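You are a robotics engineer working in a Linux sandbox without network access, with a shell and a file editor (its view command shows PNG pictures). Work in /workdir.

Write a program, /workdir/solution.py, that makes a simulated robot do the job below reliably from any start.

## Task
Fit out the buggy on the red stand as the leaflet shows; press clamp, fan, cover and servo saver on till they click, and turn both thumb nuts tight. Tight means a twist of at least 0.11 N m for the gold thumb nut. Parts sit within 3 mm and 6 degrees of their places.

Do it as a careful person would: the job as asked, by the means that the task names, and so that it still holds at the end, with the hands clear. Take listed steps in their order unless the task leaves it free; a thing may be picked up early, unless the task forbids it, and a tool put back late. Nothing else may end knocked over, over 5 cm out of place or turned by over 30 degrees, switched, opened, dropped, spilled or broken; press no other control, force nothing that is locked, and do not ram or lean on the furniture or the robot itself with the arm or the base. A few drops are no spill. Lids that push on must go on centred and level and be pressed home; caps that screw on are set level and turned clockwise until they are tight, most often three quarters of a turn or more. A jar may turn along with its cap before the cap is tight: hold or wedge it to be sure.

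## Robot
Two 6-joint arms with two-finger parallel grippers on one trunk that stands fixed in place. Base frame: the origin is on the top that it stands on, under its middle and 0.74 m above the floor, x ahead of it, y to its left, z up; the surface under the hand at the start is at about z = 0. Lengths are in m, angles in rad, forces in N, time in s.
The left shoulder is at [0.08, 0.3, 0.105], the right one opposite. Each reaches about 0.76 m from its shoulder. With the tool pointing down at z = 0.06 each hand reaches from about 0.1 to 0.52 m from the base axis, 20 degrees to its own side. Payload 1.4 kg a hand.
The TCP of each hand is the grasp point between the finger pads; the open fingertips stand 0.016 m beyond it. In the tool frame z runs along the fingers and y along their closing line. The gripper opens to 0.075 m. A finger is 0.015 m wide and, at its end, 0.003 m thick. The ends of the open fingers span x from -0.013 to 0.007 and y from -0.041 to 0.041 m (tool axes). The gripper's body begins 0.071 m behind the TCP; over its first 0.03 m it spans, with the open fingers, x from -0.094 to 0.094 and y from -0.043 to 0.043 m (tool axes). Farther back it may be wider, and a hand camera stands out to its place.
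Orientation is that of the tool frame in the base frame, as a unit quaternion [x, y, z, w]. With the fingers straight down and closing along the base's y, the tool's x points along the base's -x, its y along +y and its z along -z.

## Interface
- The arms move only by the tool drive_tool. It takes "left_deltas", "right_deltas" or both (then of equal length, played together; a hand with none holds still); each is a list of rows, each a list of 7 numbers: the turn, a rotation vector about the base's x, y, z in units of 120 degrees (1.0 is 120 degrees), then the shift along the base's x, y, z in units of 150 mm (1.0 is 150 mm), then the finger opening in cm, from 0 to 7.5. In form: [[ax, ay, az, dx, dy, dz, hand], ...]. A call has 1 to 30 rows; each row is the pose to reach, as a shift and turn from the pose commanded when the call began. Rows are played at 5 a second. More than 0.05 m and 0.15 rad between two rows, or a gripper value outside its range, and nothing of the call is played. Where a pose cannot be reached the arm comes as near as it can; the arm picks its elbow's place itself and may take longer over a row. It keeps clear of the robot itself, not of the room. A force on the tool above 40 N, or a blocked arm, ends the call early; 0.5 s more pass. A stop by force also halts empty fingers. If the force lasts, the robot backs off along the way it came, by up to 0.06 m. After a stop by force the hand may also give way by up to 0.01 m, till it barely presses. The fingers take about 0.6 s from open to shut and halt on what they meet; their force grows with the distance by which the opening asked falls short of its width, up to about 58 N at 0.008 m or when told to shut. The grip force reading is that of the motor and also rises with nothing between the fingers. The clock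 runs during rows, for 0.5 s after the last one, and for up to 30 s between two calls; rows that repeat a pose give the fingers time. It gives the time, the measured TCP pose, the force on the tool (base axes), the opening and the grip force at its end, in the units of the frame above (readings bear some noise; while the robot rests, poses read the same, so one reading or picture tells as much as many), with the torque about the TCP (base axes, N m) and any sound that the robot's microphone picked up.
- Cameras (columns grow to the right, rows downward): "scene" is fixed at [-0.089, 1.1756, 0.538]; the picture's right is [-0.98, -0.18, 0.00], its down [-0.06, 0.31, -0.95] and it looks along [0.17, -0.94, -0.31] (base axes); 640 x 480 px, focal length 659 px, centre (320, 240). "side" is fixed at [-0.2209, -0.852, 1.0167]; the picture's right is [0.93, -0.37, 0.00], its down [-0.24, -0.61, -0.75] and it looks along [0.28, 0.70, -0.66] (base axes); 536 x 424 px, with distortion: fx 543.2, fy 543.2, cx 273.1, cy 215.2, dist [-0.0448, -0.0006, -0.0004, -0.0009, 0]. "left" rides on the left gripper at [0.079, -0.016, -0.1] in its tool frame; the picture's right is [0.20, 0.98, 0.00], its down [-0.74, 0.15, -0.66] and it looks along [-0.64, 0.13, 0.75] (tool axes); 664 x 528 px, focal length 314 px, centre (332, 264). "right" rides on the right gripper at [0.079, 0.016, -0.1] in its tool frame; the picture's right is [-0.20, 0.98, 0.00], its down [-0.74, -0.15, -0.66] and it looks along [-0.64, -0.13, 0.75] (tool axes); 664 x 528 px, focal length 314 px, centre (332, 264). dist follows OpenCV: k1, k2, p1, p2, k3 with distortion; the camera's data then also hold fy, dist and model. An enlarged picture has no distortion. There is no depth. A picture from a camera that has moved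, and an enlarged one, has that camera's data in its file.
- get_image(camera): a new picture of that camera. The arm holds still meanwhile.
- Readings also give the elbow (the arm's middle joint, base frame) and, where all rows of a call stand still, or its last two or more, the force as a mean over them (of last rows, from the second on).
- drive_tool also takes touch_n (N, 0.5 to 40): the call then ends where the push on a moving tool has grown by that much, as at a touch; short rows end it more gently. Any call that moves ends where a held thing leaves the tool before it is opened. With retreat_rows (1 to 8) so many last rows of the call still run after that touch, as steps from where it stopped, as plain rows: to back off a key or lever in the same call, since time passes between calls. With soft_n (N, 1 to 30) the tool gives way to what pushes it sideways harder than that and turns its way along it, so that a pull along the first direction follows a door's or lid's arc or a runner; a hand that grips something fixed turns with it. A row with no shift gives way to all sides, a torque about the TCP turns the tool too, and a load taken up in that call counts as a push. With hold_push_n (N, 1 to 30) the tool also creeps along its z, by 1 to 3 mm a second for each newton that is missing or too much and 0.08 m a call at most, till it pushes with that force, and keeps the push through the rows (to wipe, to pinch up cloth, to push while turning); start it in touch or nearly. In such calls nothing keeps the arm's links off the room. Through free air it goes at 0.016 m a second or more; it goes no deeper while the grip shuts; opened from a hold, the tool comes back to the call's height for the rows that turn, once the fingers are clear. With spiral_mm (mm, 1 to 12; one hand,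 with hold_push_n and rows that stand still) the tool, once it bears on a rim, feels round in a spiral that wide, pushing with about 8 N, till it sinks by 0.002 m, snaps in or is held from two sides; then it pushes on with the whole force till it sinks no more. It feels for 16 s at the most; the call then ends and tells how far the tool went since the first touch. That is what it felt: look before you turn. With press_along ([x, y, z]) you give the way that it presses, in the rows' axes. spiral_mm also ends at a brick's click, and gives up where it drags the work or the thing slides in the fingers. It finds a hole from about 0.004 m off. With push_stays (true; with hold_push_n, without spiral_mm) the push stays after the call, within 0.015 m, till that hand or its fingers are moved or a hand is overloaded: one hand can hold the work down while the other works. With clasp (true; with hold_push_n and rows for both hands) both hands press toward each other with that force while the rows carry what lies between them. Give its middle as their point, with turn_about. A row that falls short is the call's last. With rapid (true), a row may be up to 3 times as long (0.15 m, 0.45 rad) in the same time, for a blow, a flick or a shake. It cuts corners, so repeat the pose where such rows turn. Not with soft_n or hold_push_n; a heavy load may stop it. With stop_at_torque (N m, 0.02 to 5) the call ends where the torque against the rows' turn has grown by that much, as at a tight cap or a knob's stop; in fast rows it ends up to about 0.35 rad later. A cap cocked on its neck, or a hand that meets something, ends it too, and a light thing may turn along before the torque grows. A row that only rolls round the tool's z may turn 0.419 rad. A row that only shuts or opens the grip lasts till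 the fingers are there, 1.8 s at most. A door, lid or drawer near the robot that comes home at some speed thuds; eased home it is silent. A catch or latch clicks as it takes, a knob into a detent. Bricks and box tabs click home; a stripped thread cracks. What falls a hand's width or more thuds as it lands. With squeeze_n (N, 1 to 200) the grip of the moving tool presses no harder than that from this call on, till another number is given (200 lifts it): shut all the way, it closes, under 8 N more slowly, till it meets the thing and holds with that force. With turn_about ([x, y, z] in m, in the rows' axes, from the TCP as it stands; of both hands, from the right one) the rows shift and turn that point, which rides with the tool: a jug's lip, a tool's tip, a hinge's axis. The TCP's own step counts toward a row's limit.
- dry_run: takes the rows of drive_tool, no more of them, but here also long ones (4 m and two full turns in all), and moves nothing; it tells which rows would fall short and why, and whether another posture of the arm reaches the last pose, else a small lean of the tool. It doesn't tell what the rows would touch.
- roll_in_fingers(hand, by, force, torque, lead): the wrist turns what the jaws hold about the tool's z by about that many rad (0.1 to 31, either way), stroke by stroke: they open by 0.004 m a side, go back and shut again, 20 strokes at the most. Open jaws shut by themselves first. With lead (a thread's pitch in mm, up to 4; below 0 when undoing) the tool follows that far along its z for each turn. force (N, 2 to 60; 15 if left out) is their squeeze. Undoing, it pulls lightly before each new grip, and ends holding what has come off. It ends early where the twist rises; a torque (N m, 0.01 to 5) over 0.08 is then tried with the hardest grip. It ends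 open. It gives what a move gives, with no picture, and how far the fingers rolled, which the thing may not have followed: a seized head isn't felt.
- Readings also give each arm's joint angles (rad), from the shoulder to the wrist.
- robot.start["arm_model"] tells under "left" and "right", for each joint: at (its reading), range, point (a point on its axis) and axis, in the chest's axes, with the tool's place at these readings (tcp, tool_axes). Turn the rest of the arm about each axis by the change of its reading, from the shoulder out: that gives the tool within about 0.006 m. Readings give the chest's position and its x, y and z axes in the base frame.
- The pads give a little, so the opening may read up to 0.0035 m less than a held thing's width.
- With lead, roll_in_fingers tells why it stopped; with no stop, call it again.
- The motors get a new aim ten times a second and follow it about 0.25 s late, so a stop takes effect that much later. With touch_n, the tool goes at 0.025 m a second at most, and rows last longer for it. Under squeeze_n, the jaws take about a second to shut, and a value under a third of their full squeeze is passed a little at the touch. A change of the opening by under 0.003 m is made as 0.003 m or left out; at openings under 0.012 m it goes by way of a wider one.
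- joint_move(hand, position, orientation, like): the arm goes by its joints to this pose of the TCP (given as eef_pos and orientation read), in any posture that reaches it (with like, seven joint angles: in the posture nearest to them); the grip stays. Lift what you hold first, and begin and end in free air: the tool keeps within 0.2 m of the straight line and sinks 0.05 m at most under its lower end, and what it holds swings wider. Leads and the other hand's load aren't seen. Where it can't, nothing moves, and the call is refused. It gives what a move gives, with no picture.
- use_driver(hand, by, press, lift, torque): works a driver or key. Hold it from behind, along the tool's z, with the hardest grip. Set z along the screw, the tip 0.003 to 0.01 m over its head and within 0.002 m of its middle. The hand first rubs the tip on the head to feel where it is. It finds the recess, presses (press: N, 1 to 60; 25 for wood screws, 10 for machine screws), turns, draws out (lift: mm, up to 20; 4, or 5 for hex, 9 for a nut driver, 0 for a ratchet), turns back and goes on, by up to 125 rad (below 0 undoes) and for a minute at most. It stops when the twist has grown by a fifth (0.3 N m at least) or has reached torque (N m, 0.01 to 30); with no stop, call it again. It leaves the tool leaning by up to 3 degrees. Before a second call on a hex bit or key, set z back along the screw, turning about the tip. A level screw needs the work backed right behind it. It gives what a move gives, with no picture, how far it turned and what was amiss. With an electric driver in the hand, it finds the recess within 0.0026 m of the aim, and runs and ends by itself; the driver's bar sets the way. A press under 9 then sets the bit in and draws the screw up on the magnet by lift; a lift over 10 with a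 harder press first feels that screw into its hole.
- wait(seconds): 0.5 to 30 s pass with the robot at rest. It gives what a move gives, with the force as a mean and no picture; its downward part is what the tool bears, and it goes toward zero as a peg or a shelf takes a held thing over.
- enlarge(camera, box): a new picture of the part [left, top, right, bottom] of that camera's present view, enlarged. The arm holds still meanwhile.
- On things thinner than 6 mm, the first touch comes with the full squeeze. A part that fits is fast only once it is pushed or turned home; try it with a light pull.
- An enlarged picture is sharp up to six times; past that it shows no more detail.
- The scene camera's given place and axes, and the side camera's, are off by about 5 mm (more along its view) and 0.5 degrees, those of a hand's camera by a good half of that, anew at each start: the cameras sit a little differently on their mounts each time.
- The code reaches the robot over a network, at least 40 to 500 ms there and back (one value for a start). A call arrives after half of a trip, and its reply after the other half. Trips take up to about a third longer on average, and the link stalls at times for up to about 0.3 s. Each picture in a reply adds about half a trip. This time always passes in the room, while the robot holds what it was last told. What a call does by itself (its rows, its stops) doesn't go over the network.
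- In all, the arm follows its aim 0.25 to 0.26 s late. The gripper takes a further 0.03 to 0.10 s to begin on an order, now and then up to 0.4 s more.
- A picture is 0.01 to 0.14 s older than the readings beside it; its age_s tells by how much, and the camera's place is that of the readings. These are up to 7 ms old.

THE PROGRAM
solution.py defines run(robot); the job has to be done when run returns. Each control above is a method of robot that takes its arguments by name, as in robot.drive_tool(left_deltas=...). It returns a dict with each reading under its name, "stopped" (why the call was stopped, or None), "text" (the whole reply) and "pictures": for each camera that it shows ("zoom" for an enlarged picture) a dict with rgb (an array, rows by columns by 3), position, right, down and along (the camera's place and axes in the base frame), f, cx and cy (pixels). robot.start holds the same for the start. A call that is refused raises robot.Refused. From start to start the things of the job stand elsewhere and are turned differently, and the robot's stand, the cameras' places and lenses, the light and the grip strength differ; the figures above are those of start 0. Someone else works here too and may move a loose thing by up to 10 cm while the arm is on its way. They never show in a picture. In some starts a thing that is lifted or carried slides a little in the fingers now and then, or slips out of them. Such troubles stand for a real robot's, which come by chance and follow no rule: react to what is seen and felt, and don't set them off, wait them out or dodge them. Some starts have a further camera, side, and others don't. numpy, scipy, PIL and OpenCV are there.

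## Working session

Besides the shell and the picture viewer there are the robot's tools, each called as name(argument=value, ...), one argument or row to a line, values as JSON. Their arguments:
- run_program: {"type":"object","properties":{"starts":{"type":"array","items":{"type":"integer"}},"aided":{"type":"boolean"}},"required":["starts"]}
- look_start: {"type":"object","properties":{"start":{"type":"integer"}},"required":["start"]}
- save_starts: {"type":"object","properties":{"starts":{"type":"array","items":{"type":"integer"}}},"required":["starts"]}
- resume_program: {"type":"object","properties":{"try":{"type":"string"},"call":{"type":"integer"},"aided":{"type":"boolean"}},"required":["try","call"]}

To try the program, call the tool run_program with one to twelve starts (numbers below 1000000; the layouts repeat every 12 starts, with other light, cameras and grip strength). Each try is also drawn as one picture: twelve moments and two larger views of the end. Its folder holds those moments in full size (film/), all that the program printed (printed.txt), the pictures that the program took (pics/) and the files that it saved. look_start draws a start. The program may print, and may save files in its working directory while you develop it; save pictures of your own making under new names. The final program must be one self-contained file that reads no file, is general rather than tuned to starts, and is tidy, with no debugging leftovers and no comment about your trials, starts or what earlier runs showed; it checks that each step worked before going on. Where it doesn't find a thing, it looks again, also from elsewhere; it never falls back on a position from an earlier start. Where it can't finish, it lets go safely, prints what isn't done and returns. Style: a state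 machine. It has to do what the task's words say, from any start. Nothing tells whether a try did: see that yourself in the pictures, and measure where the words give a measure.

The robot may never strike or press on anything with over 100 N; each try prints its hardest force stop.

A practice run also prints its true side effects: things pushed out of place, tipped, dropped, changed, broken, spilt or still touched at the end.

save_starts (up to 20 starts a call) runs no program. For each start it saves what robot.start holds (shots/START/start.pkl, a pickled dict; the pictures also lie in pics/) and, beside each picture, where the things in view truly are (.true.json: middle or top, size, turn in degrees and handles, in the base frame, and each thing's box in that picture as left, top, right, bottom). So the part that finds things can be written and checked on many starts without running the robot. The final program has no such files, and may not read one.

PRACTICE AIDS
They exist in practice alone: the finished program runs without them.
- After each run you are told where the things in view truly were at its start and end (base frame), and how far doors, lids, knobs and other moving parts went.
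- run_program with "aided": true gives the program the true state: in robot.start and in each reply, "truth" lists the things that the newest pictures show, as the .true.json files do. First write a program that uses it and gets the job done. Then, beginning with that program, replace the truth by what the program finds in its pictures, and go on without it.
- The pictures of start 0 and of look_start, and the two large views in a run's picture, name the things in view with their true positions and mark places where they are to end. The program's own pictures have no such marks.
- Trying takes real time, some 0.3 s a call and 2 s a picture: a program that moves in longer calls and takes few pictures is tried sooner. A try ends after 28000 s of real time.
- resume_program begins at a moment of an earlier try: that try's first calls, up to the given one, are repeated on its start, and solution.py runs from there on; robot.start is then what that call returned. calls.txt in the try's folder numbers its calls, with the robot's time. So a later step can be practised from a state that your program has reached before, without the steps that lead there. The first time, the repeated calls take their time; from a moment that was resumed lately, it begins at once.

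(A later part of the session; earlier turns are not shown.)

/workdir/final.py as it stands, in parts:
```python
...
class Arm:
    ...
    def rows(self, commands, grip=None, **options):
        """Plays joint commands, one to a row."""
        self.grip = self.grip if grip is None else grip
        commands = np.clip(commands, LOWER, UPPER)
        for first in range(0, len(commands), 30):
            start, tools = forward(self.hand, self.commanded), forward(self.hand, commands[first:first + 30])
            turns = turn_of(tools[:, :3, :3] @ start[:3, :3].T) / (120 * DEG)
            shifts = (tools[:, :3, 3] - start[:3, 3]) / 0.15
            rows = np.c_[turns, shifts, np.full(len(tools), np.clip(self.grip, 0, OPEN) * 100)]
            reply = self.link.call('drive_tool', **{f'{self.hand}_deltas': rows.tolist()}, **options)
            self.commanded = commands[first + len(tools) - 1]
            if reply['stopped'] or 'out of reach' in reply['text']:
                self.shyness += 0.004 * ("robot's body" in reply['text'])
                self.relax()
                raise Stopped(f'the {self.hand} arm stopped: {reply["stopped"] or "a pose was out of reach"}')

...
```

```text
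truly, parts that move: front right buggy wheel turns from 0 (shut) to 360 (open) degrees: -0 at the start, -0 to -0 on the way, 0 at the end; front left buggy wheel turns from 0 (shut) to 360 (open) degrees: -0 at the start, -0 to -0 on the way, 0 at the end; rear right buggy wheel turns from 0 (shut) to 360 (open) degrees: -0 at the start, -0 to -0 on the way, 0 at the end; rear left buggy wheel turns from 0 (shut) to 360 (open) degrees: -0 at the start, -0 to -0 on the way, 0 at the end; brown spares carton back bottom flap turns from 90 (shut) to 0 (open) degrees: 0 at the start, 0 to 0 on the way, 0 at the end; brown spares carton back wall turns from 90 (shut) to 0 (open) degrees: 178 at the start, 178 to 178 on the way, 178 at the end; brown spares carton front bottom flap turns from 90 (shut) to 0 (open) degrees: 0 at the start, 0 to 0 on the way, 0 at the end; brown spares carton left bottom flap turns from 90 (shut) to 0 (open) degrees: 0 at the start, 0 to 0 on the way, 0 at the end
  348 s: the motor is fitted
  460 s: the clamp is fitted
  564 s: the speed controller is fitted
  607 s: the fan is fitted
  652 s: the receiver is fitted
  761 s: the cover is fitted
  840 s: the servo is fitted
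  888 s: the servo saver is fitted
 1074 s: the pack is fitted
 1209 s: the strap is fitted
 1506 s: the thumb nut is fitted
 1766 s: the thumb nut is fitted
 1770 s: 12 of 12 parts are fitted

start 78: the program ran to its end; ended at 1927 s after 971 calls; force stops 0; side effects: none; picture: runs/043_start78/film.png
truly, at the start (base frame, m): silver buggy motor middle [0.585, -0.146, 0.018], turned -88.0 degrees; orange speed controller middle [0.414, 0.293, 0.012], turned 170.0 degrees; purple receiver middle [0.306, 0.354, 0.008], turned 123.0 degrees; red banded servo middle [0.277, 0.3, 0.021], turned 110.0 degrees; long stick pack middle [0.208, -0.085, 0.012], turned -11.0 degrees; blue battery strap middle [0.243, -0.189, 0.007], turned 21.0 degrees; red finned motor clamp middle [0.444, 0.004, 0.013], turned 58.0 degrees; black cooling fan middle [0.427, 0.097, 0.006], turned 42.0 degrees; clear receiver cover middle [0.188, 0.258, 0.01], turned -89.0 degrees; white servo saver middle [0.186, 0.16, 0.006], turned 58.0 degrees; gold thumb nut middle [0.272, 0.201, 0.006], turned 105.0 degrees; front right buggy wheel middle [0.407, 0.225, 0.062], turned to -0.0 degrees (shut 0.0, open 360.0); club address label middle [0.5, -0.308, 0.075], turned -90.0 degrees; boxed bearings middle [0.392, -0.348, 0.012], turned -90.0 degrees; boxed shocks middle [0.342, -0.27, 0.011], turned -90.0 degrees; boxed pinions middle [0.325, -0.348, 0.01], turned -90.0 degrees
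truly, at the end (base frame, m): silver buggy motor middle [0.354, 0.027, 0.063], turned 0.0 degrees; orange speed controller middle [0.351, 0.078, 0.055], turned 90.0 degrees; purple receiver middle [0.352, 0.127, 0.051], turned -90.0 degrees; red banded servo middle [0.352, 0.172, 0.064], turned -90.0 degrees; long stick pack middle [0.285, 0.096, 0.055], turned -90.0 degrees; blue battery strap middle [0.284, 0.095, 0.074], turned 90.0 degrees; red finned motor clamp middle [0.35, 0.027, 0.077], turned -90.0 degrees; black cooling fan middle [0.351, 0.078, 0.069], turned 0.0 degrees; clear receiver cover middle [0.352, 0.126, 0.053], turned 90.0 degrees; white servo saver middle [0.342, 0.18, 0.086], turned -89.0 degrees; gold thumb nut middle [0.284, 0.175, 0.076], turned 118.0 degrees; gold thumb nut middle [0.284, 0.015, 0.076], turned 42.0 degrees; brown spares carton left bottom flap middle [0.25, -0.485, 0.008], turned to 0.0 degrees (shut 90.0, open 0.0); brown spares carton front bottom flap middle [0.246, -0.515, 0.002], turned to 0.0 degrees (shut 90.0, open 0.0); brown spares carton left wall middle [0.332, -0.485, 0.008], turned to 2.0 degrees (shut 90.0, open 0.0); brown spares carton middle [0.332, -0.515, 0.002], turned -90.0 degrees
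truly, parts that move: front right buggy wheel turns from 0 (shut) to 360 (open) degrees: -0 at the start, -0 to -0 on the way, 0 at the end; front left buggy wheel turns from 0 (shut) to 360 (open) degrees: -0 at the start, -0 to -0 on the way, 0 at the end; rear right buggy wheel turns from 0 (shut) to 360 (open) degrees: -0 at the start, -0 to 0.5 on the way, 0.4 at the end; rear left buggy wheel turns from 0 (shut) to 360 (open) degrees: -0 at the start, -0 to -0 on the way, 0 at the end; brown spares carton left bottom flap turns from 90 (shut) to 0 (open) degrees: 0 at the start, 0 to 0 on the way, 0 at the end; brown spares carton front bottom flap turns from 90 (shut) to 0 (open) degrees: 0 at the start, 0 to 0 on the way, 0 at the end; brown spares carton left wall turns from 90 (shut) to 0 (open) degrees: 2 at the start, 2 to 2 on the way, 2 at the end; brown spares carton back bottom flap turns from 90 (shut) to 0 (open) degrees: 0 at the start, 0 to 0 on the way, 0 at the end
  383 s: setback, as the motor has not gone home
  423 s: the motor is fitted
  547 s: setback, as the clamp is not where it was
  672 s: the clamp is fitted
  718 s: the speed controller is fitted
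  760 s: the fan is fitted
  807 s: the receiver is fitted
  819 s: setback, as the left arm stopped: a pose was out of reach
  937 s: the cover is fitted
 1021 s: the servo is fitted
 1070 s: the servo saver is fitted
 1171 s: the pack is fitted
 1388 s: the strap is fitted
 1660 s: the thumb nut is fitted
 1923 s: the thumb nut is fitted
 1927 s: 12 of 12 parts are fitted

start 79: the program ran to its end; ended at 1564 s after 826 calls; force stops 0; side effects: none; picture: runs/043_start79/film.png
truly, at the start (base frame, m): silver buggy motor middle [0.359, 0.091, 0.018], turned 157.0 degrees; orange speed controller middle [0.081, 0.531, 0.012], turned 8.0 degrees; purple receiver middle [0.217, 0.322, 0.008], turned 81.0 degrees; red banded servo middle [0.454, 0.617, 0.021], turned -88.0 degrees; long stick pack middle [0.204, 0.087, 0.012], turned 1.0 degrees; blue battery strap middle [0.365, 0.015, 0.007], turned -6.0 degrees; red finned motor clamp middle [0.509, 0.189, 0.013], turned 132.0 degrees; black cooling fan middle [0.453, 0.311, 0.006], turned 99.0 degrees; clear receiver cover middle [0.554, 0.563, 0.01], turned 123.0 degrees; white servo saver middle [0.384, 0.179, 0.006], turned -169.0 degrees; gold thumb nut middle [0.287, 0.453, 0.006], turned -101.0 degrees; gold thumb nut middle [0.45, 0.227, 0.006], turned 0.0 degrees; buggy chassis middle [0.32, 0.304, 0.076], turned -90.0 degrees; brown spares carton left top flap middle [0.414, -0.285, 0.008], turned to 0.0 degrees (shut 90.0, open 0.0); brown spares carton front top flap middle [0.418, -0.315, 0.002], turned to 0.0 degrees (shut 90.0, open 0.0); brown spares carton left wall middle [0.332, -0.285, 0.008], turned to 2.0 degrees (shut 90.0, open 0.0)
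truly, at the end (base frame, m): silver buggy motor middle [0.354, 0.226, 0.063], turned 0.0 degrees; orange speed controller middle [0.352, 0.278, 0.055], turned -90.0 degrees; purple receiver middle [0.352, 0.326, 0.051], turned -90.0 degrees; red banded servo middle [0.352, 0.371, 0.064], turned -90.0 degrees; long stick pack middle [0.285, 0.295, 0.055], turned -90.0 degrees; blue battery strap middle [0.284, 0.296, 0.074], turned 90.0 degrees; red finned motor clamp middle [0.35, 0.227, 0.077], turned -90.0 degrees; black cooling fan middle [0.352, 0.278, 0.069], turned -89.0 degrees; clear receiver cover middle [0.352, 0.326, 0.053], turned -90.0 degrees; white servo saver middle [0.342, 0.379, 0.086], turned -91.0 degrees; gold thumb nut middle [0.284, 0.375, 0.076], turned -140.0 degrees; gold thumb nut middle [0.284, 0.215, 0.076], turned -18.0 degrees; front left buggy wheel middle [0.233, 0.425, 0.062], turned to 0.0 degrees (shut 0.0, open 360.0); brown spares carton back bottom flap middle [0.246, -0.455, 0.011], turned to 0.0 degrees (shut 90.0, open 0.0); brown spares carton right bottom flap middle [0.25, -0.485, 0.004], turned to -0.0 degrees (shut 90.0, open 0.0); front right buggy wheel middle [0.407, 0.425, 0.062], turned to 0.0 degrees (shut 0.0, open 360.0)
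truly, parts that move: brown spares carton left top flap turns from 90 (shut) to 0 (open) degrees: 0 at the start, 0 to 0 on the way, 0 at the end; brown spares carton front top flap turns from 90 (shut) to 0 (open) degrees: 0 at the start, 0 to 0 on the way, 0 at the end; brown spares carton left wall turns from 90 (shut) to 0 (open) degrees: 2 at the start, 2 to 2 on the way, 2 at the end; rear right buggy wheel turns from 0 (shut) to 360 (open) degrees: -0 at the start, -0 to -0 on the way, 0 at the end; front right buggy wheel turns from 0 (shut) to 360 (open) degrees: -0 at the start, -0 to -0 on the way, 0 at the end; rear left buggy wheel turns from 0 (shut) to 360 (open) degrees: -0 at the start, -0 to -0 on the way, 0 at the end; front left buggy wheel turns from 0 (shut) to 360 (open) degrees: -0 at the start, -0 to -0 on the way, 0 at the end; brown spares carton back bottom flap turns from 90 (shut) to 0 (open) degrees: 0 at the start, 0 to 0 on the way, 0 at the end
  356 s: setback, as the motor has not gone home
  398 s: the motor is fitted
  502 s: the clamp is fitted
  558 s: the speed controller is fitted
  604 s: the fan is fitted
  705 s: the receiver is fitted
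  780 s: the cover is fitted
  822 s: the servo is fitted
  924 s: the servo saver is fitted
  980 s: the pack is fitted
 1030 s: the strap is fitted
 1273 s: the thumb nut is fitted
 1560 s: the thumb nut is fitted
 1564 s: 12 of 12 parts are fitted

start 80: the program ran to its end; ended at 1727 s after 881 calls; force stops 0; side effects: none; picture: runs/043_start80/film.png
truly, at the start (base frame, m): silver buggy motor middle [0.438, -0.06, 0.018], turned 67.0 degrees; orange speed controller middle [0.424, 0.298, 0.012], turned 41.0 degrees; purple receiver middle [0.434, 0.372, 0.008], turned -144.0 degrees; red banded servo middle [0.464, 0.083, 0.021], turned 83.0 degrees; long stick pack middle [0.34, -0.095, 0.012], turned -70.0 degrees; blue battery strap middle [0.187, -0.148, 0.007], turned -19.0 degrees; red finned motor clamp middle [0.529, -0.171, 0.013], turned -120.0 degrees; black cooling fan middle [0.119, 0.233, 0.006], turned -172.0 degrees; clear receiver cover middle [0.177, -0.053, 0.01], turned 113.0 degrees; white servo saver middle [0.434, 0.227, 0.006], turned -6.0 degrees; gold thumb nut middle [0.225, 0.103, 0.006], turned -11.0 degrees; gold thumb nut middle [0.327, -0.193, 0.006], turned -87.0 degrees; front right buggy wheel middle [0.407, 0.225, 0.062], turned to -0.0 degrees (shut 0.0, open 360.0); club address label middle [0.5, -0.308, 0.075], turned -90.0 degrees; boxed bearings middle [0.392, -0.348, 0.012], turned -90.0 degrees; boxed shocks middle [0.342, -0.27, 0.011], turned -90.0 degrees
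truly, at the end (base frame, m): silver buggy motor middle [0.354, 0.027, 0.063], turned 1.0 degrees; orange speed controller middle [0.351, 0.078, 0.055], turned -90.0 degrees; purple receiver middle [0.351, 0.126, 0.051], turned -90.0 degrees; red banded servo middle [0.351, 0.172, 0.064], turned -90.0 degrees; long stick pack middle [0.284, 0.095, 0.055], turned -89.0 degrees; blue battery strap middle [0.284, 0.095, 0.074], turned -90.0 degrees; red finned motor clamp middle [0.35, 0.027, 0.077], turned -89.0 degrees; black cooling fan middle [0.351, 0.078, 0.069], turned -179.0 degrees; clear receiver cover middle [0.352, 0.126, 0.053], turned -89.0 degrees; white servo saver middle [0.341, 0.18, 0.086], turned -89.0 degrees; gold thumb nut middle [0.283, 0.175, 0.076], turned -134.0 degrees; gold thumb nut middle [0.284, 0.015, 0.076], turned -102.0 degrees; brown spares carton left bottom flap middle [0.25, -0.485, 0.008], turned to 0.0 degrees (shut 90.0, open 0.0); brown spares carton left wall middle [0.332, -0.485, 0.008], turned to 2.0 degrees (shut 90.0, open 0.0); brown spares carton middle [0.332, -0.515, 0.002], turned -90.0 degrees; brown spares carton back bottom flap middle [0.246, -0.655, 0.011], turned to 0.0 degrees (shut 90.0, open 0.0)
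truly, parts that move: front right buggy wheel turns from 0 (shut) to 360 (open) degrees: -0 at the start, -0 to -0 on the way, -0 at the end; front left buggy wheel turns from 0 (shut) to 360 (open) degrees: -0 at the start, -0 to -0 on the way, -0 at the end; rear right buggy wheel turns from 0 (shut) to 360 (open) degrees: -0 at the start, -0 to -0 on the way, -0 at the end; rear left buggy wheel turns from 0 (shut) to 360 (open) degrees: -0 at the start, -0 to -0 on the way, -0 at the end; brown spares carton left wall turns from 90 (shut) to 0 (open) degrees: 2 at the start, 2 to 2 on the way, 2 at the end; brown spares carton back wall turns from 90 (shut) to 0 (open) degrees: 178 at the start, 178 to 178 on the way, 178 at the end; brown spares carton left bottom flap turns from 90 (shut) to 0 (open) degrees: 0 at the start, 0 to 0 on the way, 0 at the end; brown spares carton back bottom flap turns from 90 (shut) to 0 (open) degrees: 0 at the start, 0 to 0 on the way, 0 at the end
  459 s: setback, as the motor does not go into its place
  517 s: the motor is fitted
  605 s: the clamp is fitted
  648 s: the speed controller is fitted
  862 s: the fan is fitted
  908 s: the receiver is fitted
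  958 s: the cover is fitted
 1027 s: the servo is fitted
 1101 s: the servo saver is fitted
 1183 s: the pack is fitted
 1224 s: the strap is fitted
 1467 s: the thumb nut is fitted
 1724 s: the thumb nut is fitted
 1727 s: 12 of 12 parts are fitted

start 81: the program ran to its end; ended at 2042 s after 851 calls; force stops 0; side effects: none; picture: runs/043_start81/film.png
truly, at the start (base frame, m): silver buggy motor middle [0.415, -0.186, 0.018], turned 94.0 degrees; orange speed controller middle [0.355, 0.242, 0.012], turned 103.0 degrees; purple receiver middle [0.254, 0.342, 0.008], turned -19.0 degrees; red banded servo middle [0.074, 0.143, 0.021], turned -156.0 degrees; long stick pack middle [0.132, -0.009, 0.012], turned 101.0 degrees; blue battery strap middle [0.151, -0.179, 0.007], turned -14.0 degrees; red finned motor clamp middle [0.396, -0.059, 0.013], turned 95.0 degrees; black cooling fan middle [0.432, 0.25, 0.006], turned 71.0 degrees; clear receiver cover middle [0.211, 0.205, 0.01], turned -8.0 degrees; white servo saver middle [0.139, 0.202, 0.006], turned -157.0 degrees; gold thumb nut middle [0.285, -0.163, 0.006], turned -4.0 degrees; gold thumb nut middle [0.015, 0.088, 0.006], turned -146.0 degrees; club address label middle [0.45, -0.358, 0.075], turned -90.0 degrees; label feeder middle [0.476, -0.358, 0.038], turned -90.0 degrees; front right buggy wheel middle [0.357, 0.175, 0.062], turned to -0.0 degrees (shut 0.0, open 360.0); boxed shocks middle [0.292, -0.32, 0.011], turned -90.0 degrees
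truly, at the end (base frame, m): silver buggy motor middle [0.303, -0.023, 0.063], turned 0.0 degrees; orange speed controller middle [0.301, 0.028, 0.055], turned -90.0 degrees; purple receiver middle [0.301, 0.076, 0.051], turned -90.0 degrees; red banded servo middle [0.302, 0.121, 0.064], turned -90.0 degrees; long stick pack middle [0.233, 0.045, 0.055], turned -90.0 degrees; blue battery strap middle [0.234, 0.046, 0.074], turned 90.0 degrees; red finned motor clamp middle [0.3, -0.023, 0.077], turned -89.0 degrees; black cooling fan middle [0.301, 0.028, 0.069], turned 0.0 degrees; clear receiver cover middle [0.302, 0.076, 0.053], turned -90.0 degrees; white servo saver middle [0.292, 0.129, 0.086], turned -91.0 degrees; gold thumb nut middle [0.233, 0.125, 0.076], turned 75.0 degrees; gold thumb nut middle [0.234, -0.035, 0.076], turned -98.0 degrees; brown spares carton left bottom flap middle [0.2, -0.535, 0.008], turned to 0.0 degrees (shut 90.0, open 0.0); brown spares carton left wall middle [0.282, -0.535, 0.008], turned to 2.0 degrees (shut 90.0, open 0.0); brown spares carton front bottom flap middle [0.196, -0.565, 0.002], turned to 0.0 degrees (shut 90.0, open 0.0); boxed servo middle [0.192, -0.398, 0.013], turned -90.0 degrees
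truly, parts that move: front right buggy wheel turns from 0 (shut) to 360 (open) degrees: -0 at the start, -0 to -0 on the way, -0 at the end; front left buggy wheel turns from 0 (shut) to 360 (open) degrees: -0 at the start, -0 to -0 on the way, -0 at the end; rear right buggy wheel turns from 0 (shut) to 360 (open) degrees: -0 at the start, -0 to -0 on the way, 0 at the end; rear left buggy wheel turns from 0 (shut) to 360 (open) degrees: -0 at the start, -0 to -0 on the way, -0 at the end; brown spares carton left bottom flap turns from 90 (shut) to 0 (open) degrees: 0 at the start, 0 to 0 on the way, 0 at the end; brown spares carton left wall turns from 90 (shut) to 0 (open) degrees: 2 at the start, 2 to 2 on the way, 2 at the end; brown spares carton front bottom flap turns from 90 (shut) to 0 (open) degrees: 0 at the start, 0 to 0 on the way, 0 at the end
  382 s: the motor is fitted
  525 s: the clamp is fitted
  563 s: setback, as the left arm stopped: stopped in row 10 (left hand): the held thing left the tool; the commanded pose is now the measured one
  621 s: the speed controller is fitted
  688 s: the fan is fitted
  768 s: the receiver is fitted
  874 s: the cover is fitted
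  928 s: the servo is fitted
 1208 s: the servo saver is fitted
 1292 s: setback, as the left arm stopped: stopped in row 7 (left hand): the held thing left the tool; the commanded pose is now the measured one
 1353 s: the pack is fitted
 1414 s: the strap is fitted
 1721 s: the thumb nut is fitted
 2037 s: the thumb nut is fitted
 2042 s: 12 of 12 parts are fitted

start 82: the program ran to its end; ended at 958 s after 506 calls; force stops 0; side effects: none; picture: runs/043_start82/film.png
truly, at the start (base frame, m): silver buggy motor middle [0.412, -0.019, 0.018], turned 138.0 degrees; orange speed controller middle [0.307, 0.222, 0.012], turned 135.0 degrees; purple receiver middle [0.121, 0.122, 0.008], turned 110.0 degrees; red banded servo middle [0.146, 0.234, 0.021], turned -151.0 degrees; long stick pack middle [0.186, -0.159, 0.012], turned -15.0 degrees; blue battery strap middle [0.191, -0.226, 0.007], turned 1.0 degrees; red finned motor clamp middle [0.39, -0.151, 0.013], turned 117.0 degrees; black cooling fan middle [0.352, 0.289, 0.006], turned 177.0 degrees; clear receiver cover middle [0.116, -0.006, 0.01], turned -91.0 degrees; white servo saver middle [0.178, 0.024, 0.006], turned -27.0 degrees; gold thumb nut middle [0.298, 0.284, 0.006], turned 53.0 degrees; gold thumb nut middle [0.364, -0.3, 0.006], turned 135.0 degrees; club address label middle [0.45, -0.358, 0.075], turned -90.0 degrees; label feeder middle [0.476, -0.358, 0.038], turned -90.0 degrees; front right buggy wheel middle [0.357, 0.175, 0.062], turned to -0.0 degrees (shut 0.0, open 360.0); boxed shocks middle [0.292, -0.32, 0.011], turned -90.0 degrees
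truly, at the end (base frame, m): silver buggy motor middle [0.265, -0.029, 0.066], turned -3.0 degrees; orange speed controller middle [0.42, 0.033, 0.012], turned -30.0 degrees; purple receiver middle [0.121, 0.122, 0.008], turned 110.0 degrees; red banded servo middle [0.146, 0.234, 0.021], turned -151.0 degrees; long stick pack middle [0.186, -0.159, 0.012], turned -15.0 degrees; blue battery strap middle [0.191, -0.226, 0.007], turned 1.0 degrees; red finned motor clamp middle [0.263, -0.029, 0.08], turned -95.0 degrees; black cooling fan middle [0.352, 0.289, 0.006], turned 177.0 degrees; clear receiver cover middle [0.116, -0.006, 0.01], turned -91.0 degrees; white servo saver middle [0.178, 0.024, 0.006], turned -27.0 degrees; gold thumb nut middle [0.298, 0.284, 0.006], turned 53.0 degrees; gold thumb nut middle [0.364, -0.3, 0.006], turned 135.0 degrees; brown spares carton left bottom flap middle [0.2, -0.535, 0.008], turned to 0.0 degrees (shut 90.0, open 0.0); brown spares carton left wall middle [0.282, -0.535, 0.008], turned to 2.0 degrees (shut 90.0, open 0.0); brown spares carton front bottom flap middle [0.196, -0.565, 0.002], turned to 0.0 degrees (shut 90.0, open 0.0); boxed servo middle [0.192, -0.398, 0.013], turned -90.0 degrees
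truly, parts that move: front right buggy wheel turns from 0 (shut) to 360 (open) degrees: -0 at the start, -0.4 to -0 on the way, -0.3 at the end; front left buggy wheel turns from 0 (shut) to 360 (open) degrees: -0 at the start, -0 to 5.8 on the way, 5.8 at the end; rear right buggy wheel turns from 0 (shut) to 360 (open) degrees: -0 at the start, -0 to 73.5 on the way, 8.5 at the end; rear left buggy wheel turns from 0 (shut) to 360 (open) degrees: -0 at the start, -0.4 to -0 on the way, -0.4 at the end; brown spares carton left bottom flap turns from 90 (shut) to 0 (open) degrees: 0 at the start, 0 to 0 on the way, 0 at the end; brown spares carton left wall turns from 90 (shut) to 0 (open) degrees: 2 at the start, 2 to 2 on the way, 2 at the end; brown spares carton front bottom flap turns from 90 (shut) to 0 (open) degrees: 0 at the start, 0 to 0 on the way, 0 at the end
  330 s: the motor is fitted
  457 s: the clamp is fitted
  478 s: setback, as the left arm stopped: stopped in row 1 (left hand): the held thing left the tool; the commanded pose is now the measured one
  541 s: setback, as the speed controller is not where it was
  589 s: setback, as the left arm stopped: stopped in row 6 (left hand): the held thing left the tool; the commanded pose is now the measured one
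  613 s: setback, as the buggy is not where it was
  652 s: setback, as the buggy is not where it was
  702 s: setback, as the buggy is not where it was
  744 s: setback, as the buggy is not where it was
  792 s: setback, as the buggy is not where it was
  833 s: setback, as the buggy is not where it was
  874 s: setback, as the buggy is not where it was
  928 s: setback, as the buggy is not where it was
  928 s: giving up, as the buggy is not where it was; not fitted: speed controller, fan, receiver, cover, servo, servo saver, pack, strap, thumb nut, thumb nut
  958 s: 2 of 12 parts are fitted

start 83: the program ran to its end; ended at 1878 s after 838 calls; force stops 0; side effects: none; picture: runs/043_start83/film.png
truly, at the start (base frame, m): silver buggy motor middle [0.269, -0.157, 0.018], turned -8.0 degrees; orange speed controller middle [0.31, -0.077, 0.012], turned 32.0 degrees; purple receiver middle [0.428, 0.025, 0.008], turned 163.0 degrees; red banded servo middle [0.185, 0.246, 0.021], turned -100.0 degrees; long stick pack middle [0.117, -0.137, 0.012], turned -33.0 degrees; blue battery strap middle [0.368, -0.269, 0.007], turned 89.0 degrees; red finned motor clamp middle [0.448, -0.23, 0.013], turned 95.0 degrees; black cooling fan middle [0.272, 0.206, 0.006], turned -175.0 degrees; clear receiver cover middle [0.162, 0.324, 0.01], turned -164.0 degrees; white servo saver middle [0.37, -0.011, 0.006], turned 55.0 degrees; gold thumb nut middle [0.378, 0.317, 0.006], turned -20.0 degrees; gold thumb nut middle [0.384, -0.087, 0.006], turned 109.0 degrees; club address label middle [0.45, -0.358, 0.075], turned -90.0 degrees; label feeder middle [0.476, -0.358, 0.038], turned -90.0 degrees; front right buggy wheel middle [0.357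, 0.175, 0.062], turned to -0.0 degrees (shut 0.0, open 360.0); boxed shocks middle [0.292, -0.32, 0.011], turned -90.0 degrees
truly, at the end (base frame, m): silver buggy motor middle [0.304, -0.023, 0.063], turned 0.0 degrees; orange speed controller middle [0.301, 0.028, 0.055], turned -90.0 degrees; purple receiver middle [0.302, 0.076, 0.051], turned -90.0 degrees; red banded servo middle [0.301, 0.121, 0.064], turned -90.0 degrees; long stick pack middle [0.233, 0.045, 0.055], turned -90.0 degrees; blue battery strap middle [0.234, 0.046, 0.074], turned 90.0 degrees; red finned motor clamp middle [0.3, -0.023, 0.077], turned 90.0 degrees; black cooling fan middle [0.301, 0.028, 0.069], turned 90.0 degrees; clear receiver cover middle [0.302, 0.076, 0.053], turned 90.0 degrees; white servo saver middle [0.291, 0.13, 0.086], turned -90.0 degrees; gold thumb nut middle [0.234, -0.035, 0.076], turned 53.0 degrees; gold thumb nut middle [0.234, 0.125, 0.076], turned 84.0 degrees; brown spares carton left bottom flap middle [0.2, -0.535, 0.008], turned to 0.0 degrees (shut 90.0, open 0.0); brown spares carton left wall middle [0.282, -0.535, 0.008], turned to 2.0 degrees (shut 90.0, open 0.0); brown spares carton front bottom flap middle [0.196, -0.565, 0.002], turned to 0.0 degrees (shut 90.0, open 0.0); boxed servo middle [0.192, -0.398, 0.013], turned -90.0 degrees
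truly, parts that move: front right buggy wheel turns from 0 (shut) to 360 (open) degrees: -0 at the start, -0 to -0 on the way, 0 at the end; front left buggy wheel turns from 0 (shut) to 360 (open) degrees: -0 at the start, -0 to -0 on the way, 0 at the end; rear right buggy wheel turns from 0 (shut) to 360 (open) degrees: -0 at the start, -0 to -0 on the way, 0 at the end; rear left buggy wheel turns from 0 (shut) to 360 (open) degrees: -0 at the start, -0 to -0 on the way, 0 at the end; brown spares carton left bottom flap turns from 90 (shut) to 0 (open) degrees: 0 at the start, 0 to 0 on the way, 0 at the end; brown spares carton left wall turns from 90 (shut) to 0 (open) degrees: 2 at the start, 2 to 2 on the way, 2 at the end; brown spares carton front bottom flap turns from 90 (shut) to 0 (open) degrees: 0 at the start, 0 to 0 on the way, 0 at the end
  376 s: the motor is fitted
  505 s: the clamp is fitted
  716 s: setback, as the speed controller is not where it was
  764 s: the speed controller is fitted
  856 s: the fan is fitted
  899 s: the receiver is fitted
  981 s: the cover is fitted
 1059 s: the servo is fitted
 1114 s: the servo saver is fitted
 1173 s: the pack is fitted
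 1299 s: the strap is fitted
 1582 s: the thumb nut is fitted
 1873 s: the thumb nut is fitted
 1878 s: 12 of 12 parts are fitted

start 84: the program ran to its end; ended at 2220 s after 1123 calls; force stops 0; side effects: none; picture: runs/043_start84/film.png
truly, at the start (base frame, m): silver buggy motor middle [0.443, -0.128, 0.018], turned 143.0 degrees; orange speed controller middle [0.433, 0.221, 0.012], turned -56.0 degrees; purple receiver middle [0.275, 0.191, 0.008], turned -146.0 degrees; red banded servo middle [0.018, 0.131, 0.021], turned -117.0 degrees; long stick pack middle [0.136, -0.084, 0.012], turned 150.0 degrees; blue battery strap middle [0.185, -0.185, 0.007], turned -3.0 degrees; red finned motor clamp middle [0.384, -0.251, 0.013], turned -30.0 degrees; black cooling fan middle [0.326, 0.214, 0.006], turned 95.0 degrees; clear receiver cover middle [0.184, 0.25, 0.01], turned 82.0 degrees; white servo saver middle [0.357, 0.263, 0.006], turned -55.0 degrees; gold thumb nut middle [0.3, 0.297, 0.006], turned 148.0 degrees; club address label middle [0.45, -0.358, 0.075], turned -90.0 degrees; label feeder middle [0.476, -0.358, 0.038], turned -90.0 degrees; front right buggy wheel middle [0.357, 0.175, 0.062], turned to -0.0 degrees (shut 0.0, open 360.0); boxed shocks middle [0.292, -0.32, 0.011], turned -90.0 degrees; boxed bearings middle [0.342, -0.398, 0.012], turned -90.0 degrees
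truly, at the end (base frame, m): silver buggy motor middle [0.303, -0.023, 0.063], turned 0.0 degrees; orange speed controller middle [0.302, 0.028, 0.055], turned -90.0 degrees; purple receiver middle [0.302, 0.077, 0.051], turned -90.0 degrees; red banded servo middle [0.302, 0.121, 0.064], turned -90.0 degrees; long stick pack middle [0.234, 0.046, 0.055], turned -90.0 degrees; blue battery strap middle [0.234, 0.045, 0.074], turned 90.0 degrees; red finned motor clamp middle [0.3, -0.023, 0.077], turned 90.0 degrees; black cooling fan middle [0.302, 0.028, 0.069], turned 0.0 degrees; clear receiver cover middle [0.302, 0.076, 0.053], turned -90.0 degrees; white servo saver middle [0.292, 0.129, 0.086], turned -91.0 degrees; gold thumb nut middle [0.234, -0.035, 0.076], turned 9.0 degrees; gold thumb nut middle [0.235, 0.125, 0.076], turned -70.0 degrees; brown spares carton left bottom flap middle [0.2, -0.535, 0.008], turned to 0.0 degrees (shut 90.0, open 0.0); brown spares carton left wall middle [0.282, -0.535, 0.008], turned to 2.0 degrees (shut 90.0, open 0.0); brown spares carton front bottom flap middle [0.196, -0.565, 0.002], turned to 0.0 degrees (shut 90.0, open 0.0); boxed servo middle [0.192, -0.398, 0.013], turned -90.0 degrees
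truly, parts that move: front right buggy wheel turns from 0 (shut) to 360 (open) degrees: -0 at the start, -0 to -0 on the way, 0 at the end; front left buggy wheel turns from 0 (shut) to 360 (open) degrees: -0 at the start, -0 to -0 on the way, 0 at the end; brown spares carton left bottom flap turns from 90 (shut) to 0 (open) degrees: 0 at the start, 0 to 0 on the way, 0 at the end; rear right buggy wheel turns from 0 (shut) to 360 (open) degrees: -0 at the start, -0 to -0 on the way, 0 at the end; rear left buggy wheel turns from 0 (shut) to 360 (open) degrees: -0 at the start, -3.7 to -0 on the way, -3.7 at the end; brown spares carton left wall turns from 90 (shut) to 0 (open) degrees: 2 at the start, 2 to 2 on the way, 2 at the end; brown spares carton front bottom flap turns from 90 (shut) to 0 (open) degrees: 0 at the start, 0 to 0 on the way, 0 at the end; door lever turns from 0 (shut) to 40 (open) degrees: -0 at the start, -0 to -0 on the way, -0 at the end
  317 s: setback, as the right arm stopped: stopped in row 6 (right hand): the held thing left the tool; the commanded pose is now the measured one
  711 s: the motor is fitted
  801 s: the clamp is fitted
  862 s: the speed controller is fitted
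  918 s: the fan is fitted
 1172 s: the receiver is fitted
 1218 s: the cover is fitted
 1234 s: setback, as the servo does not sit well in the fingers
 1287 s: the servo is fitted
 1366 s: the servo saver is fitted
 1459 s: the pack is fitted
 1582 s: the strap is fitted
 1851 s: the thumb nut is fitted
 2217 s: the thumb nut is fitted
 2220 s: 12 of 12 parts are fitted

start 85: the program ran to its end; ended at 1833 s after 889 calls; force stops 0; side effects: none; picture: runs/043_start85/film.png
truly, at the start (base frame, m): silver buggy motor middle [0.455, 0.148, 0.018], turned -167.0 degrees; orange speed controller middle [0.244, 0.513, 0.012], turned -131.0 degrees; purple receiver middle [0.397, 0.503, 0.008], turned -142.0 degrees; red banded servo middle [0.103, 0.458, 0.021], turned 74.0 degrees; long stick pack middle [0.174, 0.192, 0.012], turned 21.0 degrees; blue battery strap middle [0.19, -0.003, 0.007], turned 2.0 degrees; red finned motor clamp middle [0.338, 0.099, 0.013], turned 31.0 degrees; black cooling fan middle [0.428, 0.413, 0.006], turned -154.0 degrees; clear receiver cover middle [0.351, 0.564, 0.01], turned -74.0 degrees; white servo saver middle [0.207, 0.367, 0.006], turned 165.0 degrees; gold thumb nut middle [0.128, 0.082, 0.006], turned -42.0 degrees; gold thumb nut middle [0.178, 0.471, 0.006], turned 115.0 degrees; brown spares carton left top flap middle [0.414, -0.285, 0.008], turned to 0.0 degrees (shut 90.0, open 0.0); brown spares carton front top flap middle [0.418, -0.315, 0.002], turned to 0.0 degrees (shut 90.0, open 0.0); brown spares carton left wall middle [0.332, -0.285, 0.008], turned to 2.0 degrees (shut 90.0, open 0.0); boxed bearings middle [0.392, -0.148, 0.012], turned -90.0 degrees
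truly, at the end (base frame, m): silver buggy motor middle [0.354, 0.227, 0.063], turned 0.0 degrees; orange speed controller middle [0.352, 0.278, 0.055], turned -90.0 degrees; purple receiver middle [0.352, 0.326, 0.051], turned -90.0 degrees; red banded servo middle [0.352, 0.371, 0.064], turned -90.0 degrees; long stick pack middle [0.285, 0.295, 0.055], turned -90.0 degrees; blue battery strap middle [0.284, 0.296, 0.074], turned -90.0 degrees; red finned motor clamp middle [0.35, 0.227, 0.077], turned 90.0 degrees; black cooling fan middle [0.352, 0.278, 0.069], turned 0.0 degrees; clear receiver cover middle [0.352, 0.326, 0.053], turned -90.0 degrees; white servo saver middle [0.342, 0.379, 0.086], turned -90.0 degrees; gold thumb nut middle [0.284, 0.375, 0.076], turned -155.0 degrees; gold thumb nut middle [0.284, 0.215, 0.076], turned 90.0 degrees; front left buggy wheel middle [0.233, 0.425, 0.062], turned to 0.0 degrees (shut 0.0, open 360.0); brown spares carton back bottom flap middle [0.246, -0.455, 0.011], turned to 0.0 degrees (shut 90.0, open 0.0); front right buggy wheel middle [0.407, 0.425, 0.062], turned to 0.0 degrees (shut 0.0, open 360.0); brown spares carton back wall middle [0.332, -0.455, 0.011], turned to 178.0 degrees (shut 90.0, open 0.0)
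truly, parts that move: brown spares carton left top flap turns from 90 (shut) to 0 (open) degrees: 0 at the start, 0 to 0 on the way, 0 at the end; brown spares carton front top flap turns from 90 (shut) to 0 (open) degrees: 0 at the start, 0 to 0 on the way, 0 at the end; brown spares carton left wall turns from 90 (shut) to 0 (open) degrees: 2 at the start, 2 to 2 on the way, 2 at the end; front left buggy wheel turns from 0 (shut) to 360 (open) degrees: -0 at the start, -0 to -0 on the way, 0 at the end; front right buggy wheel turns from 0 (shut) to 360 (open) degrees: -0 at the start, -0 to -0 on the way, 0 at the end; brown spares carton back bottom flap turns from 90 (shut) to 0 (open) degrees: 0 at the start, 0 to 0 on the way, 0 at the end; rear left buggy wheel turns from 0 (shut) to 360 (open) degrees: -0 at the start, -0 to -0 on the way, 0 at the end; rear right buggy wheel turns from 0 (shut) to 360 (open) degrees: -0 at the start, -0 to -0 on the way, 0 at the end
  377 s: the motor is fitted
  476 s: the clamp is fitted
  520 s: the speed controller is fitted
  948 s: the fan is fitted
 1022 s: the receiver is fitted
 1071 s: the cover is fitted
 1123 s: the servo is fitted
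 1196 s: the servo saver is fitted
 1254 s: the pack is fitted
 1306 s: the strap is fitted
 1567 s: the thumb nut is fitted
 1829 s: the thumb nut is fitted
 1833 s: 12 of 12 parts are fitted

start 86: the program ran to its end; ended at 2745 s after 1354 calls; force stops 0; side effects: none; picture: runs/043_start86/film.png
truly, at the start (base frame, m): silver buggy motor middle [0.51, -0.198, 0.018], turned 6.0 degrees; orange speed controller middle [0.37, 0.212, 0.012], turned -88.0 degrees; purple receiver middle [0.411, 0.029, 0.008], turned -6.0 degrees; red banded servo middle [0.305, 0.271, 0.021], turned 104.0 degrees; long stick pack middle [0.249, -0.122, 0.012], turned 34.0 degrees; blue battery strap middle [0.235, -0.237, 0.007], turned -17.0 degrees; red finned motor clamp middle [0.372, -0.17, 0.013], turned 90.0 degrees; black cooling fan middle [0.296, 0.189, 0.006], turned 7.0 degrees; white servo saver middle [0.12, -0.069, 0.006], turned -152.0 degrees; gold thumb nut middle [0.061, -0.07, 0.006], turned -77.0 degrees; gold thumb nut middle [0.044, 0.109, 0.006], turned 3.0 degrees; club address label middle [0.45, -0.358, 0.075], turned -90.0 degrees; label feeder middle [0.476, -0.358, 0.038], turned -90.0 degrees; front right buggy wheel middle [0.357, 0.175, 0.062], turned to -0.0 degrees (shut 0.0, open 360.0); boxed shocks middle [0.292, -0.32, 0.011], turned -90.0 degrees; boxed bearings middle [0.342, -0.398, 0.012], turned -90.0 degrees
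truly, at the end (base frame, m): silver buggy motor middle [0.305, -0.023, 0.063], turned -1.0 degrees; orange speed controller middle [0.303, 0.028, 0.055], turned -90.0 degrees; purple receiver middle [0.303, 0.076, 0.051], turned -90.0 degrees; red banded servo middle [0.302, 0.121, 0.064], turned -89.0 degrees; long stick pack middle [0.236, 0.045, 0.055], turned -90.0 degrees; blue battery strap middle [0.234, 0.045, 0.074], turned 90.0 degrees; red finned motor clamp middle [0.3, -0.023, 0.077], turned -91.0 degrees; black cooling fan middle [0.303, 0.028, 0.069], turned -90.0 degrees; clear receiver cover middle [0.302, 0.076, 0.053], turned 90.0 degrees; white servo saver middle [0.292, 0.129, 0.086], turned -90.0 degrees; gold thumb nut middle [0.234, 0.125, 0.076], turned 102.0 degrees; gold thumb nut middle [0.234, -0.035, 0.076], turned -123.0 degrees; brown spares carton left bottom flap middle [0.2, -0.535, 0.008], turned to 0.0 degrees (shut 90.0, open 0.0); brown spares carton left wall middle [0.282, -0.535, 0.008], turned to 2.0 degrees (shut 90.0, open 0.0); boxed servo middle [0.192, -0.398, 0.013], turned -90.0 degrees; brown spares carton front bottom flap middle [0.196, -0.565, 0.002], turned to 0.0 degrees (shut 90.0, open 0.0)
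truly, parts that move: front right buggy wheel turns from 0 (shut) to 360 (open) degrees: -0 at the start, -0 to -0 on the way, -0 at the end; front left buggy wheel turns from 0 (shut) to 360 (open) degrees: -0 at the start, -0 to -0 on the way, -0 at the end; brown spares carton left bottom flap turns from 90 (shut) to 0 (open) degrees: 0 at the start, 0 to 0 on the way, 0 at the end; rear right buggy wheel turns from 0 (shut) to 360 (open) degrees: -0 at the start, -0 to -0 on the way, 0 at the end; rear left buggy wheel turns from 0 (shut) to 360 (open) degrees: -0 at the start, -0 to 0.4 on the way, 0.4 at the end; brown spares carton left wall turns from 90 (shut) to 0 (open) degrees: 2 at the start, 2 to 2 on the way, 2 at the end; brown spares carton front bottom flap turns from 90 (shut) to 0 (open) degrees: 0 at the start, 0 to 0 on the way, 0 at the end; door lever turns from 0 (shut) to 40 (open) degrees: -0 at the start, -0 to -0 on the way, -0 at the end
  538 s: setback, as the motor does not go into its place
  593 s: the motor is fitted
  712 s: the clamp is fitted
  723 s: setback, as the speed controller is not where it was
  799 s: the speed controller is fitted
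 1092 s: the fan is fitted
 1128 s: the receiver is fitted
 1258 s: the cover is fitted
 1272 s: setback, as the left arm stopped: stopped in row 6 (left hand): the held thing left the tool; the commanded pose is now the measured one
 1359 s: setback, as the left arm stopped: stopped in row 1 (left hand): the held thing left the tool; the commanded pose is now the measured one
 1479 s: the servo is fitted
 1805 s: the servo saver is fitted
 2072 s: the pack is fitted
 2121 s: the strap is fitted
 2377 s: the thumb nut is fitted
 2741 s: the thumb nut is fitted
 2745 s: 12 of 12 parts are fitted
```

```bash
cd /workdir; ls runs/043_start82 runs/043_start82/film | tr '\n' ' '; awk '$2>455 && $2<640' runs/043_start82/calls.txt | tr '\n' ';' | sed 's/drive_tool/d/g; s/ s / /g'
```

```text
runs/043_start82: calls.txt film film.png pics printed.txt solution.py  runs/043_start82/film: 00_0s.png 01_34s.png 02_77s.png 03_115s.png 04_152s.png 05_222s.png 06_288s.png 07_404s.png 08_508s.png 09_636s.png 10_868s.png 11_958s.png 215 456.0 d;216 457.4 d;217 457.5 get_image;218 457.7 enlarge;219 466.5 d;220 466.6 enlarge;221 468.8 d;222 470.3 d;223 471.5 d;224 472.7 d;225 473.9 d;226 476.7 d;227 477.7 d;228 478.5 joint_move;229 479.9 d;230 482.1 d;231 482.2 get_image;232 482.4 enlarge;233 491.1 d;234 491.2 enlarge;235 493.1 d;236 494.4 d;237 495.6 d;238 497.0 d;239 498.2 d;240 500.6 d;241 507.9 d;242 511.1 d;243 511.2 enlarge;244 513.6 d;245 515.2 d;246 516.4 d;247 517.6 d;248 518.9 d;249 520.2 d;250 521.4 d;251 522.6 d;252 526.6 d;253 527.5 d;254 528.7 d;255 530.6 d;256 541.3 d;257 541.4 enlarge;258 543.1 d;259 545.2 d;260 545.4 get_image;261 545.5 enlarge;262 554.3 d;263 554.4 enlarge;264 556.6 d;265 557.8 d;266 559.2 d;267 560.5 d;268 562.3 d;269 568.5 d;270 568.6 enlarge;271 569.7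 d;272 571.2 d;273 573.0 d;274 573.8 d;275 575.0 d;276 576.9 d;277 579.2 d;278 579.3 enlarge;279 581.4 d;280 582.8 d;281 584.1 d;282 585.3 d;283 586.5 d;284 588.2 d;285 589.1 joint_move;286 590.5 d;287 592.6 d;288 592.7 get_image;289 592.9 enlarge;290 596.5 d;291 596.6 enlarge;292 598.3 d;293 599.5 d;294 600.7 d;295 602.2 d;296 603.4 d;297 605.2 d;298 610.2 d;299 610.4 enlarge;300 612.7 d;301 612.8 get_image;302 613.0 enlarge;303 616.0 d;304 619.9 d;305 620.0 enlarge;306 621.0 d;307 622.4 d;308 623.6 d;309 624.8 d;310 626.1 d;311 627.9 d;312 628.7 d;313 629.7 d;314 631.5 d;315 635.6 d;316 635.7 enlarge;317 637.4 d;318 638.6 d;319 639.8 d;
```

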